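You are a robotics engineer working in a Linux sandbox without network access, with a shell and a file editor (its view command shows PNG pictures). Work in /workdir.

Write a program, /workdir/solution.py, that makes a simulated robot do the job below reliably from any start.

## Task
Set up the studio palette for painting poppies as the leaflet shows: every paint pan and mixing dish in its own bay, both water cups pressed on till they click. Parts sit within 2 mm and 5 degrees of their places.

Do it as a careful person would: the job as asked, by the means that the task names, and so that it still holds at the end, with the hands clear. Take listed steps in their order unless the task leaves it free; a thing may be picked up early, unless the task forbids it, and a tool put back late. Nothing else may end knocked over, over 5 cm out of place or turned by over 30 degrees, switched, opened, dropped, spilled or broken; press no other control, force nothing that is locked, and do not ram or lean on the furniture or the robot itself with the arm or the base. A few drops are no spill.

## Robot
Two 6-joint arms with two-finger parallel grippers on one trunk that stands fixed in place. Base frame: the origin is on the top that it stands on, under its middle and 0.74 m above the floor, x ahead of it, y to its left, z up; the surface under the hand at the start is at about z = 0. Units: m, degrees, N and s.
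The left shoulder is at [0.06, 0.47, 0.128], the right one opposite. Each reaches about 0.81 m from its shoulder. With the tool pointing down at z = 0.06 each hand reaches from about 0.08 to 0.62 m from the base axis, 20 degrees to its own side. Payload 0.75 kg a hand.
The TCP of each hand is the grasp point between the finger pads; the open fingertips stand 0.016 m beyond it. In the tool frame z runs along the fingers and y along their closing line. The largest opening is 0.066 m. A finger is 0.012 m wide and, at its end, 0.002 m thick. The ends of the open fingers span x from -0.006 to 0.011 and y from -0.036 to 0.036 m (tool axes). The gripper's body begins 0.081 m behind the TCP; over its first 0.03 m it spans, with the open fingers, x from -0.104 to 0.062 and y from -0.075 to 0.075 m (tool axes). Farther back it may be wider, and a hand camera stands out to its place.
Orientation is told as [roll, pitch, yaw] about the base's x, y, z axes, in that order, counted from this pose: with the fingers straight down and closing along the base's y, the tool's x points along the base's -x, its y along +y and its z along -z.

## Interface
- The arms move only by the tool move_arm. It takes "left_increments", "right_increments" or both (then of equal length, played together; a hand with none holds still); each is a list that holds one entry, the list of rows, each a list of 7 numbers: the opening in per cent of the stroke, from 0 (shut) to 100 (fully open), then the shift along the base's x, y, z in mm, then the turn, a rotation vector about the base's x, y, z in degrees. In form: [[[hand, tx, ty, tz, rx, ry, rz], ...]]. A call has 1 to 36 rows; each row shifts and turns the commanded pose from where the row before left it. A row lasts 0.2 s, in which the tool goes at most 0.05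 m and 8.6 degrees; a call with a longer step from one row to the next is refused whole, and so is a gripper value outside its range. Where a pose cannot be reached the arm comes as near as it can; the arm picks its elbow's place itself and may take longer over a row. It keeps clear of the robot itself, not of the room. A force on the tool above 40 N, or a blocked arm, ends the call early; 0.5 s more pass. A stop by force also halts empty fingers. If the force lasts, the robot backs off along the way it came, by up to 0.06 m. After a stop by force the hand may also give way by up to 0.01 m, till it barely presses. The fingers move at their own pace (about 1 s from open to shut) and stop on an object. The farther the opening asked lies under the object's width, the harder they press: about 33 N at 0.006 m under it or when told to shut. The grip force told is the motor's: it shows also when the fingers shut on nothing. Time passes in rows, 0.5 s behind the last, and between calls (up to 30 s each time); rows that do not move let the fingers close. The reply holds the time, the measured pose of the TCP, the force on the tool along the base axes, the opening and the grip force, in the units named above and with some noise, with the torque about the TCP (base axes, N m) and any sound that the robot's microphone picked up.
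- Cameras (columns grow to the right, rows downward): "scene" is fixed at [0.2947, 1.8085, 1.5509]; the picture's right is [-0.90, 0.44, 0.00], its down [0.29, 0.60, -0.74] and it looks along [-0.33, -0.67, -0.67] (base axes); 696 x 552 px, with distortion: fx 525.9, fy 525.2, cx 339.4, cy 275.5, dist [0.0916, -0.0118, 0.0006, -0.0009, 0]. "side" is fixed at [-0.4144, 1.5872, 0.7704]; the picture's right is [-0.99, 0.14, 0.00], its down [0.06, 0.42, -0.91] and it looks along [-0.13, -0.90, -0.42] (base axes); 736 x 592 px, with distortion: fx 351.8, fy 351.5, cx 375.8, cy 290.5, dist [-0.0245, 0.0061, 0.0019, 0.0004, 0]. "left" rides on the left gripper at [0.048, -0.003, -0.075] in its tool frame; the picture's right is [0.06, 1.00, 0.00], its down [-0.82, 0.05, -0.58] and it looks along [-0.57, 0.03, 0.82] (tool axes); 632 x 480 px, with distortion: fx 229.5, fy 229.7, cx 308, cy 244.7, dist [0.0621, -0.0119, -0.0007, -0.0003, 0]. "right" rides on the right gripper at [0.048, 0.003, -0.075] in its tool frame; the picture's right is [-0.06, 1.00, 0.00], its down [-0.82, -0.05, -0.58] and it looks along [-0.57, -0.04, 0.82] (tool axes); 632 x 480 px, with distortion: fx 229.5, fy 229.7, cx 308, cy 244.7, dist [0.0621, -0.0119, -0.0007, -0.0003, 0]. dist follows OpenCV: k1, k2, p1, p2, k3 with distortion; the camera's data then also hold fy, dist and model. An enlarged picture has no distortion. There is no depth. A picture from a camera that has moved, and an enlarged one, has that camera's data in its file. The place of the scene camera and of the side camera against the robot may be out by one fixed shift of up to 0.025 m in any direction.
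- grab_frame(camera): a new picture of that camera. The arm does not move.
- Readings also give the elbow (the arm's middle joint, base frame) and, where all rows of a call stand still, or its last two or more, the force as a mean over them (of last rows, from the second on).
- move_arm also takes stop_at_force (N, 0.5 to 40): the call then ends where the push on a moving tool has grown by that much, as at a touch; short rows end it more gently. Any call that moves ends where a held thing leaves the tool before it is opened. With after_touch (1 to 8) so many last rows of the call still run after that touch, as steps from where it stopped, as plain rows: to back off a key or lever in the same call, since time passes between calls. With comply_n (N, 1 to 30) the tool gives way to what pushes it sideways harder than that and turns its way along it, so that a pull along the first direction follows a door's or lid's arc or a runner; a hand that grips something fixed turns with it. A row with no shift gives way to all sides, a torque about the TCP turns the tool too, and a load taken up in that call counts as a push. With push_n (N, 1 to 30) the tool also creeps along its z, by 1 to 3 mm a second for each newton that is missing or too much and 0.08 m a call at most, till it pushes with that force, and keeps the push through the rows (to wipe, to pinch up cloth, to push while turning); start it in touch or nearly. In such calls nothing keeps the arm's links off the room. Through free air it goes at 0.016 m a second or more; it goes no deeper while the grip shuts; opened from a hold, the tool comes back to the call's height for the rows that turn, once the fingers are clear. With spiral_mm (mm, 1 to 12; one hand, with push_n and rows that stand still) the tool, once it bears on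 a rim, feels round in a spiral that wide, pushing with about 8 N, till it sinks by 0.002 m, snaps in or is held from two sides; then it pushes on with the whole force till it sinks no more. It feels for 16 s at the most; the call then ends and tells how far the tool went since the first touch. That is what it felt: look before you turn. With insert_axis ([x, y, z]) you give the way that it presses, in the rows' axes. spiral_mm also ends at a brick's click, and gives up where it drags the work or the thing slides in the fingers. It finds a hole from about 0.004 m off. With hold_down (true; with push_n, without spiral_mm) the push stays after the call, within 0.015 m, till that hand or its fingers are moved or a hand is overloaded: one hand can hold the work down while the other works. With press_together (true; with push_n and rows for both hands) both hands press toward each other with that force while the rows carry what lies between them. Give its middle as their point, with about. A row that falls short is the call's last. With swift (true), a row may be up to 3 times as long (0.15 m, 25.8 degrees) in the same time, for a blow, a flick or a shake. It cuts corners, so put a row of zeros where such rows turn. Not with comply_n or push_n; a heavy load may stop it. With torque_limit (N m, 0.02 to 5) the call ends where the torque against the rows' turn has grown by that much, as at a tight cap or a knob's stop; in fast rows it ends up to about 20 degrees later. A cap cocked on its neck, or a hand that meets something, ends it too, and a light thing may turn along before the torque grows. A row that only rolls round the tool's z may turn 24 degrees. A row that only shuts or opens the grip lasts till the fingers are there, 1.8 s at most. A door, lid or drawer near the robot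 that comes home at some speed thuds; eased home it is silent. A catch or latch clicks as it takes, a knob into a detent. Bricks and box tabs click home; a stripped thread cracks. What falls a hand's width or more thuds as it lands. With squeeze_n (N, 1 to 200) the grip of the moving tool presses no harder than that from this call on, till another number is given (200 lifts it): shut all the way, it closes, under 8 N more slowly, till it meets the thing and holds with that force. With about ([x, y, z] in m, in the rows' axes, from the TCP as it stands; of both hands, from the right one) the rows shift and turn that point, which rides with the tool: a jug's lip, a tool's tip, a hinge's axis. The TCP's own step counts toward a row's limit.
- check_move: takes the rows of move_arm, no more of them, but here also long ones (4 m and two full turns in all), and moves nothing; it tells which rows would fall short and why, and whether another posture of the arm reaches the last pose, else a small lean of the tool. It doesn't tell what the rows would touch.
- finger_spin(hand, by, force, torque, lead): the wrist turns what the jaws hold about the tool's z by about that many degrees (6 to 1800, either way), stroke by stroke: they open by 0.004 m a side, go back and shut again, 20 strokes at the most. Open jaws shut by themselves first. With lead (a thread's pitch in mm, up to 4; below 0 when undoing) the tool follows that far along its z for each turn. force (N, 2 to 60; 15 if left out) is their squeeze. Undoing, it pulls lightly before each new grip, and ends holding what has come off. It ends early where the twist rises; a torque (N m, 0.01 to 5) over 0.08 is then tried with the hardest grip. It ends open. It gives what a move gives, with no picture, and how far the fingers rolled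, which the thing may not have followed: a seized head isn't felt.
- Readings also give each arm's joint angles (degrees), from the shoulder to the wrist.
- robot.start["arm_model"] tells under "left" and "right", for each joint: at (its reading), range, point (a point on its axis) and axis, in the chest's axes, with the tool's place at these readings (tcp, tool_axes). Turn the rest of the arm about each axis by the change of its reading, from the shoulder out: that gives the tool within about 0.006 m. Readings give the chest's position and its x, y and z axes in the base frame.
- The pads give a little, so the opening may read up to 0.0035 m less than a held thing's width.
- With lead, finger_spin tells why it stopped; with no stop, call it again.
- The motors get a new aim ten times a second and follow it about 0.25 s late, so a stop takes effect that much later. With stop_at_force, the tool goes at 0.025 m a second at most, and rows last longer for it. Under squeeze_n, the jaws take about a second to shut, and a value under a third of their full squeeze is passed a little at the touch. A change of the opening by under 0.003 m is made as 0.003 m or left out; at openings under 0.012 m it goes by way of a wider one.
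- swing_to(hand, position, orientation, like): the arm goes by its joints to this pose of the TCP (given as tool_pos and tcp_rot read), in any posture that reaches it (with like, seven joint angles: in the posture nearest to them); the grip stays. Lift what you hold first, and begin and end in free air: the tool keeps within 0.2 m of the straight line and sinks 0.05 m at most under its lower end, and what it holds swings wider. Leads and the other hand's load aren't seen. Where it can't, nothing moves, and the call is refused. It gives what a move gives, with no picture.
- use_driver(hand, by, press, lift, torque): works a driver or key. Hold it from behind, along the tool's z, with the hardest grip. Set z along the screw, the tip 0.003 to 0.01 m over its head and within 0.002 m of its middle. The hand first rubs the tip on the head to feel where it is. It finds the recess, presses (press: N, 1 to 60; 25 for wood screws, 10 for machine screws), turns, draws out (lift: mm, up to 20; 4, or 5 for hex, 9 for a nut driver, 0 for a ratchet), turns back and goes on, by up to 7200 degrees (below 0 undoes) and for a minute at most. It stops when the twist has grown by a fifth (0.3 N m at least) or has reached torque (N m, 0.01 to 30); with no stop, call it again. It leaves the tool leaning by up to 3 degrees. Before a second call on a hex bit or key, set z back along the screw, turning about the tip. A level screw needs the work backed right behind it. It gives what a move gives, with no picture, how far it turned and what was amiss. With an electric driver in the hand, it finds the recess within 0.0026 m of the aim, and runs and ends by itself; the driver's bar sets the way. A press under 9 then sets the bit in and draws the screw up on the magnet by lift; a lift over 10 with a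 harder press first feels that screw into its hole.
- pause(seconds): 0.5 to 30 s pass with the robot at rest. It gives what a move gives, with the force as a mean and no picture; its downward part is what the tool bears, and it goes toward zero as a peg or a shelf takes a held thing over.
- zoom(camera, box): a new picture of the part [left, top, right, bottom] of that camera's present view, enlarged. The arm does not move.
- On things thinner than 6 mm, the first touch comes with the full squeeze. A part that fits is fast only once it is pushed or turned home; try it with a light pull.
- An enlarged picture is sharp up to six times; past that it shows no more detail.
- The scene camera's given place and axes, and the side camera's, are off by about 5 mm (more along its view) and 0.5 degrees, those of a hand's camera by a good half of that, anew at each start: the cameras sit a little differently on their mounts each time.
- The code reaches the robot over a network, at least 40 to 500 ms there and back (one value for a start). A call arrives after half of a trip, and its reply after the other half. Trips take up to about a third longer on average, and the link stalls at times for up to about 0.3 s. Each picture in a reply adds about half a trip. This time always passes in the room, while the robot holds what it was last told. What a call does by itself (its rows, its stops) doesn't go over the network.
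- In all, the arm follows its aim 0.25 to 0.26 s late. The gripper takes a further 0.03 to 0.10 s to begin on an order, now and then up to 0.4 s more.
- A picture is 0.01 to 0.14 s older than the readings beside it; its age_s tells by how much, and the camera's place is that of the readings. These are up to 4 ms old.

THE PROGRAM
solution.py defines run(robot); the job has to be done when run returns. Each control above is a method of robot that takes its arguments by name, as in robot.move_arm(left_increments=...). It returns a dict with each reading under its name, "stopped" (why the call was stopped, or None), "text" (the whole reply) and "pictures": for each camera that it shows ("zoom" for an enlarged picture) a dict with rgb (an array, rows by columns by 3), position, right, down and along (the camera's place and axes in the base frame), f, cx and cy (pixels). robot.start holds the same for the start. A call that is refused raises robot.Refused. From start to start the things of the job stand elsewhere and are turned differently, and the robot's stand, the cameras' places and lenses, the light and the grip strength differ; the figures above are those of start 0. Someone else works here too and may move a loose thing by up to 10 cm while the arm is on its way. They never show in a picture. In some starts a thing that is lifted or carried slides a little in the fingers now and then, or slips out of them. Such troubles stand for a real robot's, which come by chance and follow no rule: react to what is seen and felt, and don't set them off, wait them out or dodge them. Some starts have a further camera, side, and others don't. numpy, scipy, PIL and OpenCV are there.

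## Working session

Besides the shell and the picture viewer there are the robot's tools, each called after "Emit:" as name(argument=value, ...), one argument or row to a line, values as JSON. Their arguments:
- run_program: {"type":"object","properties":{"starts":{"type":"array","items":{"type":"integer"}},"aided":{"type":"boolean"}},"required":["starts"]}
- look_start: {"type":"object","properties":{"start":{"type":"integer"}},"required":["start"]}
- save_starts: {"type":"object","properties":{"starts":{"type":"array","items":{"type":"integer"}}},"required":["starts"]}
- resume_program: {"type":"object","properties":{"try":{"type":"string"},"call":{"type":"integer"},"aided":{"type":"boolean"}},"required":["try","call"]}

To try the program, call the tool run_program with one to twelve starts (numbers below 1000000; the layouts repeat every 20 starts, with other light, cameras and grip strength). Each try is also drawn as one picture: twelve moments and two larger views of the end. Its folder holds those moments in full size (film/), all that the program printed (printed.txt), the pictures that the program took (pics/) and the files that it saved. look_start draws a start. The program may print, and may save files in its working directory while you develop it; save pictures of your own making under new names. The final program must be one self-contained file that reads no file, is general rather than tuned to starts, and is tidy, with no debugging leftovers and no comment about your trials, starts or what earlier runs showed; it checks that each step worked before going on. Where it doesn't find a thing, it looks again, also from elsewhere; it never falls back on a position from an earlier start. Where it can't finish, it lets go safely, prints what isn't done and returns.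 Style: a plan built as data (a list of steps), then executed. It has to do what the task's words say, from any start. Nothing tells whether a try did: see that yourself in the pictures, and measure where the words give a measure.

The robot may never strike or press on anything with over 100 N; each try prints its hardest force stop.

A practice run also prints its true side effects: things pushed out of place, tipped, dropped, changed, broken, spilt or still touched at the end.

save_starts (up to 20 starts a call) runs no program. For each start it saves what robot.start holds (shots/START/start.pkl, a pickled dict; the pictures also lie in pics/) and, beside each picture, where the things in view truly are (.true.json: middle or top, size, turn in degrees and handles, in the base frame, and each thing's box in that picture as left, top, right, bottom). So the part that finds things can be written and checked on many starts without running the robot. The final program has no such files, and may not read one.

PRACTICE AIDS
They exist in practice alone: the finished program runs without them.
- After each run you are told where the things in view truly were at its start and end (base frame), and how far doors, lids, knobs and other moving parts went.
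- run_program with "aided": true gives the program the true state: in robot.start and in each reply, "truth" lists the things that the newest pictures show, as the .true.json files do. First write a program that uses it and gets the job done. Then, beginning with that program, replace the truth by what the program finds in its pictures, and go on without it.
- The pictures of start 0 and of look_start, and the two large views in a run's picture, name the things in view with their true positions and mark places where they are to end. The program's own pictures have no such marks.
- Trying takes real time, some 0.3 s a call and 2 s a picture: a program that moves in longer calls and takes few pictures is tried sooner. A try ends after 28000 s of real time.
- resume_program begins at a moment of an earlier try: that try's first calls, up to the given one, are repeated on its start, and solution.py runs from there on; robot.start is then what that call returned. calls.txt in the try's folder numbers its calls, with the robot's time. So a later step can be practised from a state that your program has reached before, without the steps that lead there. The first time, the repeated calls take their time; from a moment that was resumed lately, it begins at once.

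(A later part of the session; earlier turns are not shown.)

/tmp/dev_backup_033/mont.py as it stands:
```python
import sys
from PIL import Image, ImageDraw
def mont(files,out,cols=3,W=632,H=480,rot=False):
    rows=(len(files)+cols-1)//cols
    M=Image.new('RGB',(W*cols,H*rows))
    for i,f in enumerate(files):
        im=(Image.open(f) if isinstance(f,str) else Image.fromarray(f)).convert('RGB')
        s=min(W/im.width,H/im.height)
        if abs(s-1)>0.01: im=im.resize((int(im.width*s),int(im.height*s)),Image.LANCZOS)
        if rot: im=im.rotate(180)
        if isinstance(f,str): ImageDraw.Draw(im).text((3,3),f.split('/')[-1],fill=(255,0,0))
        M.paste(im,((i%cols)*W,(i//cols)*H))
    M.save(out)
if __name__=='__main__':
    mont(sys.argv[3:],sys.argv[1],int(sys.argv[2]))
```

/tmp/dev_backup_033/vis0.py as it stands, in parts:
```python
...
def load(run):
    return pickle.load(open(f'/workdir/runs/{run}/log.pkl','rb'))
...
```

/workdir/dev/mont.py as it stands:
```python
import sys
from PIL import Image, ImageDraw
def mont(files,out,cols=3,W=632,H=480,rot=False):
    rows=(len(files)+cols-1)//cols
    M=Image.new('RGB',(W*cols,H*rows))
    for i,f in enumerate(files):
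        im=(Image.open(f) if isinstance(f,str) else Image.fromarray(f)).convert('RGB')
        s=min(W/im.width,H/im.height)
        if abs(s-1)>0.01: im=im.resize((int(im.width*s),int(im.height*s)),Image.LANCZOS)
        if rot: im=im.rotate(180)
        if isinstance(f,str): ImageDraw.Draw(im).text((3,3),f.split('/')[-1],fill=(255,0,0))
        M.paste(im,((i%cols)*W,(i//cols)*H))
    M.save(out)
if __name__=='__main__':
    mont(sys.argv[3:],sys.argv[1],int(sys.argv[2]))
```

View /workdir/v/tr39.png

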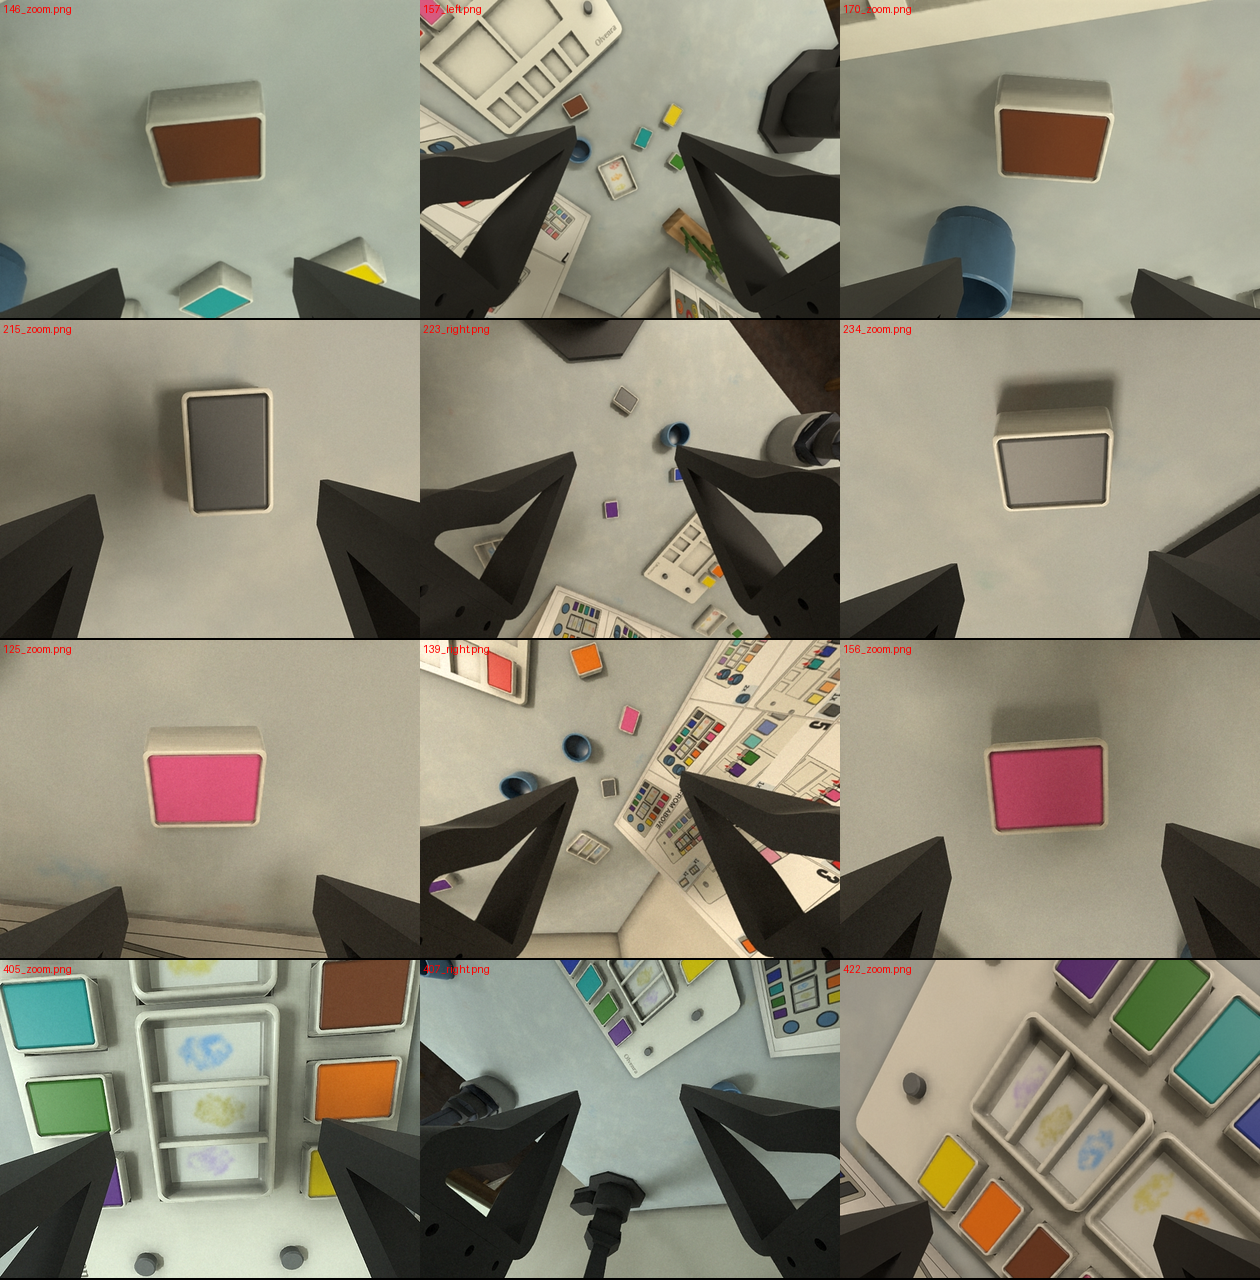

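```bash
cd /workdir && python3 - <<'E'
import json, numpy as np
from PIL import Image
def where(run,n):
    c=json.load(open(f'runs/{run}/pics/{n}_zoom.json')); W,H=Image.open(f'runs/{run}/pics/{n}_zoom.png').size
    d=np.array(c['along'])+(W/2-c['cx'])/c['f']*np.array(c['right'])+(H/2-c['cy'])/c['f']*np.array(c['down'])
    p=np.array(c['position']); return (p+d*(0.016-p[2])/d[2])[:2]*1000
for run,a,b,name in [('038_start120',318,332,'violet'),('038_start123',125,156,'rose'),('038_start124',248,262,'ultramarine'),('038_start131',146,170,'sienna'),('039_start126',215,234,'grey'),('039_start127',102,118,'scarlet'),('039_start129',224,239,'grey'),('039_start130',279,293,'ultramarine')]:
    A,B=where(run,a),where(run,b); print(run,name,A.round(),B.round(),'moved',round(np.linalg.norm(A-B)))
E
ls runs/038_start121/pics | grep png | awk -F_ '$1>395' | tr '\n' ' '; grep -il "thud" runs/03[89]_*/calls.txt runs/03[89]_*/printed.txt; md5sum solution.py ckpt/v038.py runs/039_start130/solution.py
```

```text
038_start120 violet [ 302. -179.] [ 220. -131.] moved 95
038_start123 rose [472. -21.] [464. -28.] moved 11
038_start124 ultramarine [ 368. -182.] [ 449. -150.] moved 88
038_start131 sienna [310. 154.] [399. 132.] moved 92
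039_start126 grey [ 161. -327.] [ 155. -333.] moved 8
039_start127 scarlet [ 375. -265.] [ 300. -215.] moved 90
039_start129 grey [ 143. -292.] [  88. -305.] moved 56
039_start130 ultramarine [ 272. -105.] [ 203. -171.] moved 96
404_right.png 405_zoom.png 407_right.png 410_right.png 412_right.png 416_left.png 419_left.png 422_zoom.png 424_zoom.png 429_zoom.png 431_zoom.png 433_zoom.png 439_zoom.png 442_zoom.png 443_right.png 452_zoom.png 460_right.png 461_zoom.png 463_zoom.png 467_zoom.png 473_zoom.png 474_right.png 492_right.png 493_zoom.png 495_zoom.png 499_zoom.png 503_zoom.png 504_right.png 532_right.png 533_zoom.png 536_right.png 538_right.png 541_right.png 545_left.png 547_left.png 9cbe510f46dba099b0a9062af9b3f68e  solution.py
9cbe510f46dba099b0a9062af9b3f68e  ckpt/v038.py
9cbe510f46dba099b0a9062af9b3f68e  runs/039_start130/solution.py
```

```bash
cd /workdir && python3 - <<'E'
import sys; sys.path.insert(0,'dev')
from mont import mont
f=lambda r,n:f'runs/{r}/pics/{n}.png'
mont([f('038_start121',n) for n in ('405_zoom','429_zoom','433_zoom','439_zoom','461_zoom','533_zoom')],'v/tr39b.png',3,420,320)
E
cat runs/038_start12[0-4]/printed.txt runs/038_start131/printed.txt runs/039_*/printed.txt | grep -c "Not done"; head -8 solution.py; tail -34 solution.py; python3 -m pyflakes solution.py; awk 'length>120' solution.py | wc -l
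```

```text
0
"""Set up the studio palette: ten paint pans, two mixing dishes and two water cups.

The hand cameras find the palette, which also serves to calibrate each arm, and chart the table. Then one part
after the other is taken, checked in the fingers, eased into its place and inspected; the cups are pressed till
they click. A part that has been moved or has slipped out is looked for again. Units: metres, radians, newtons.
"""

import contextlib


# ---------------------------------------------------------------- the plan

TRIES = 8


def carry_out(robot, job, step, *arguments):
    """Do one step, getting over troubles on the way. Tells whether it is done."""
    for _ in range(TRIES):
        try:
            if job.troubled:
                job.recover()
            step(*arguments)
            return True
        except (Trouble, robot.Refused) as trouble:
            job.troubled = True
            print("Trouble:", trouble)
    return False


def run(robot):
    job = Job(robot)
    plan = [("find the palette and its parts", job.get_bearings)]
    for part in job.parts:
        plan.append((f"put the {part.name} in its place", job.seat, part))
        if isinstance(part, Cup):
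            plan.append((f"press the {part.name} till it clicks", job.press, part))
    plan.append(("look over the finished palette", job.review))
    for done, (_, *step) in enumerate(plan):
        if not carry_out(robot, job, *step):
            print("Not done:", "; ".join(title for title, *_ in plan[done:]))
            break
    carry_out(robot, job, job.clear_hands)
0
python3.13: No module named pyflakes
```

View /workdir/v/tr39b.png

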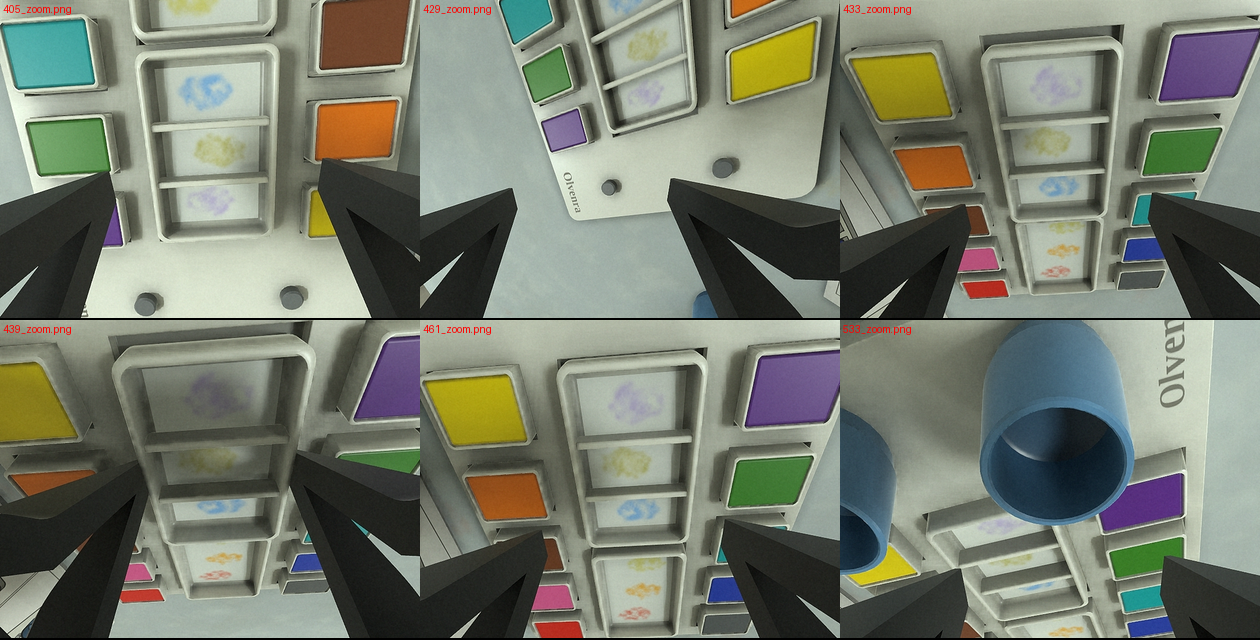

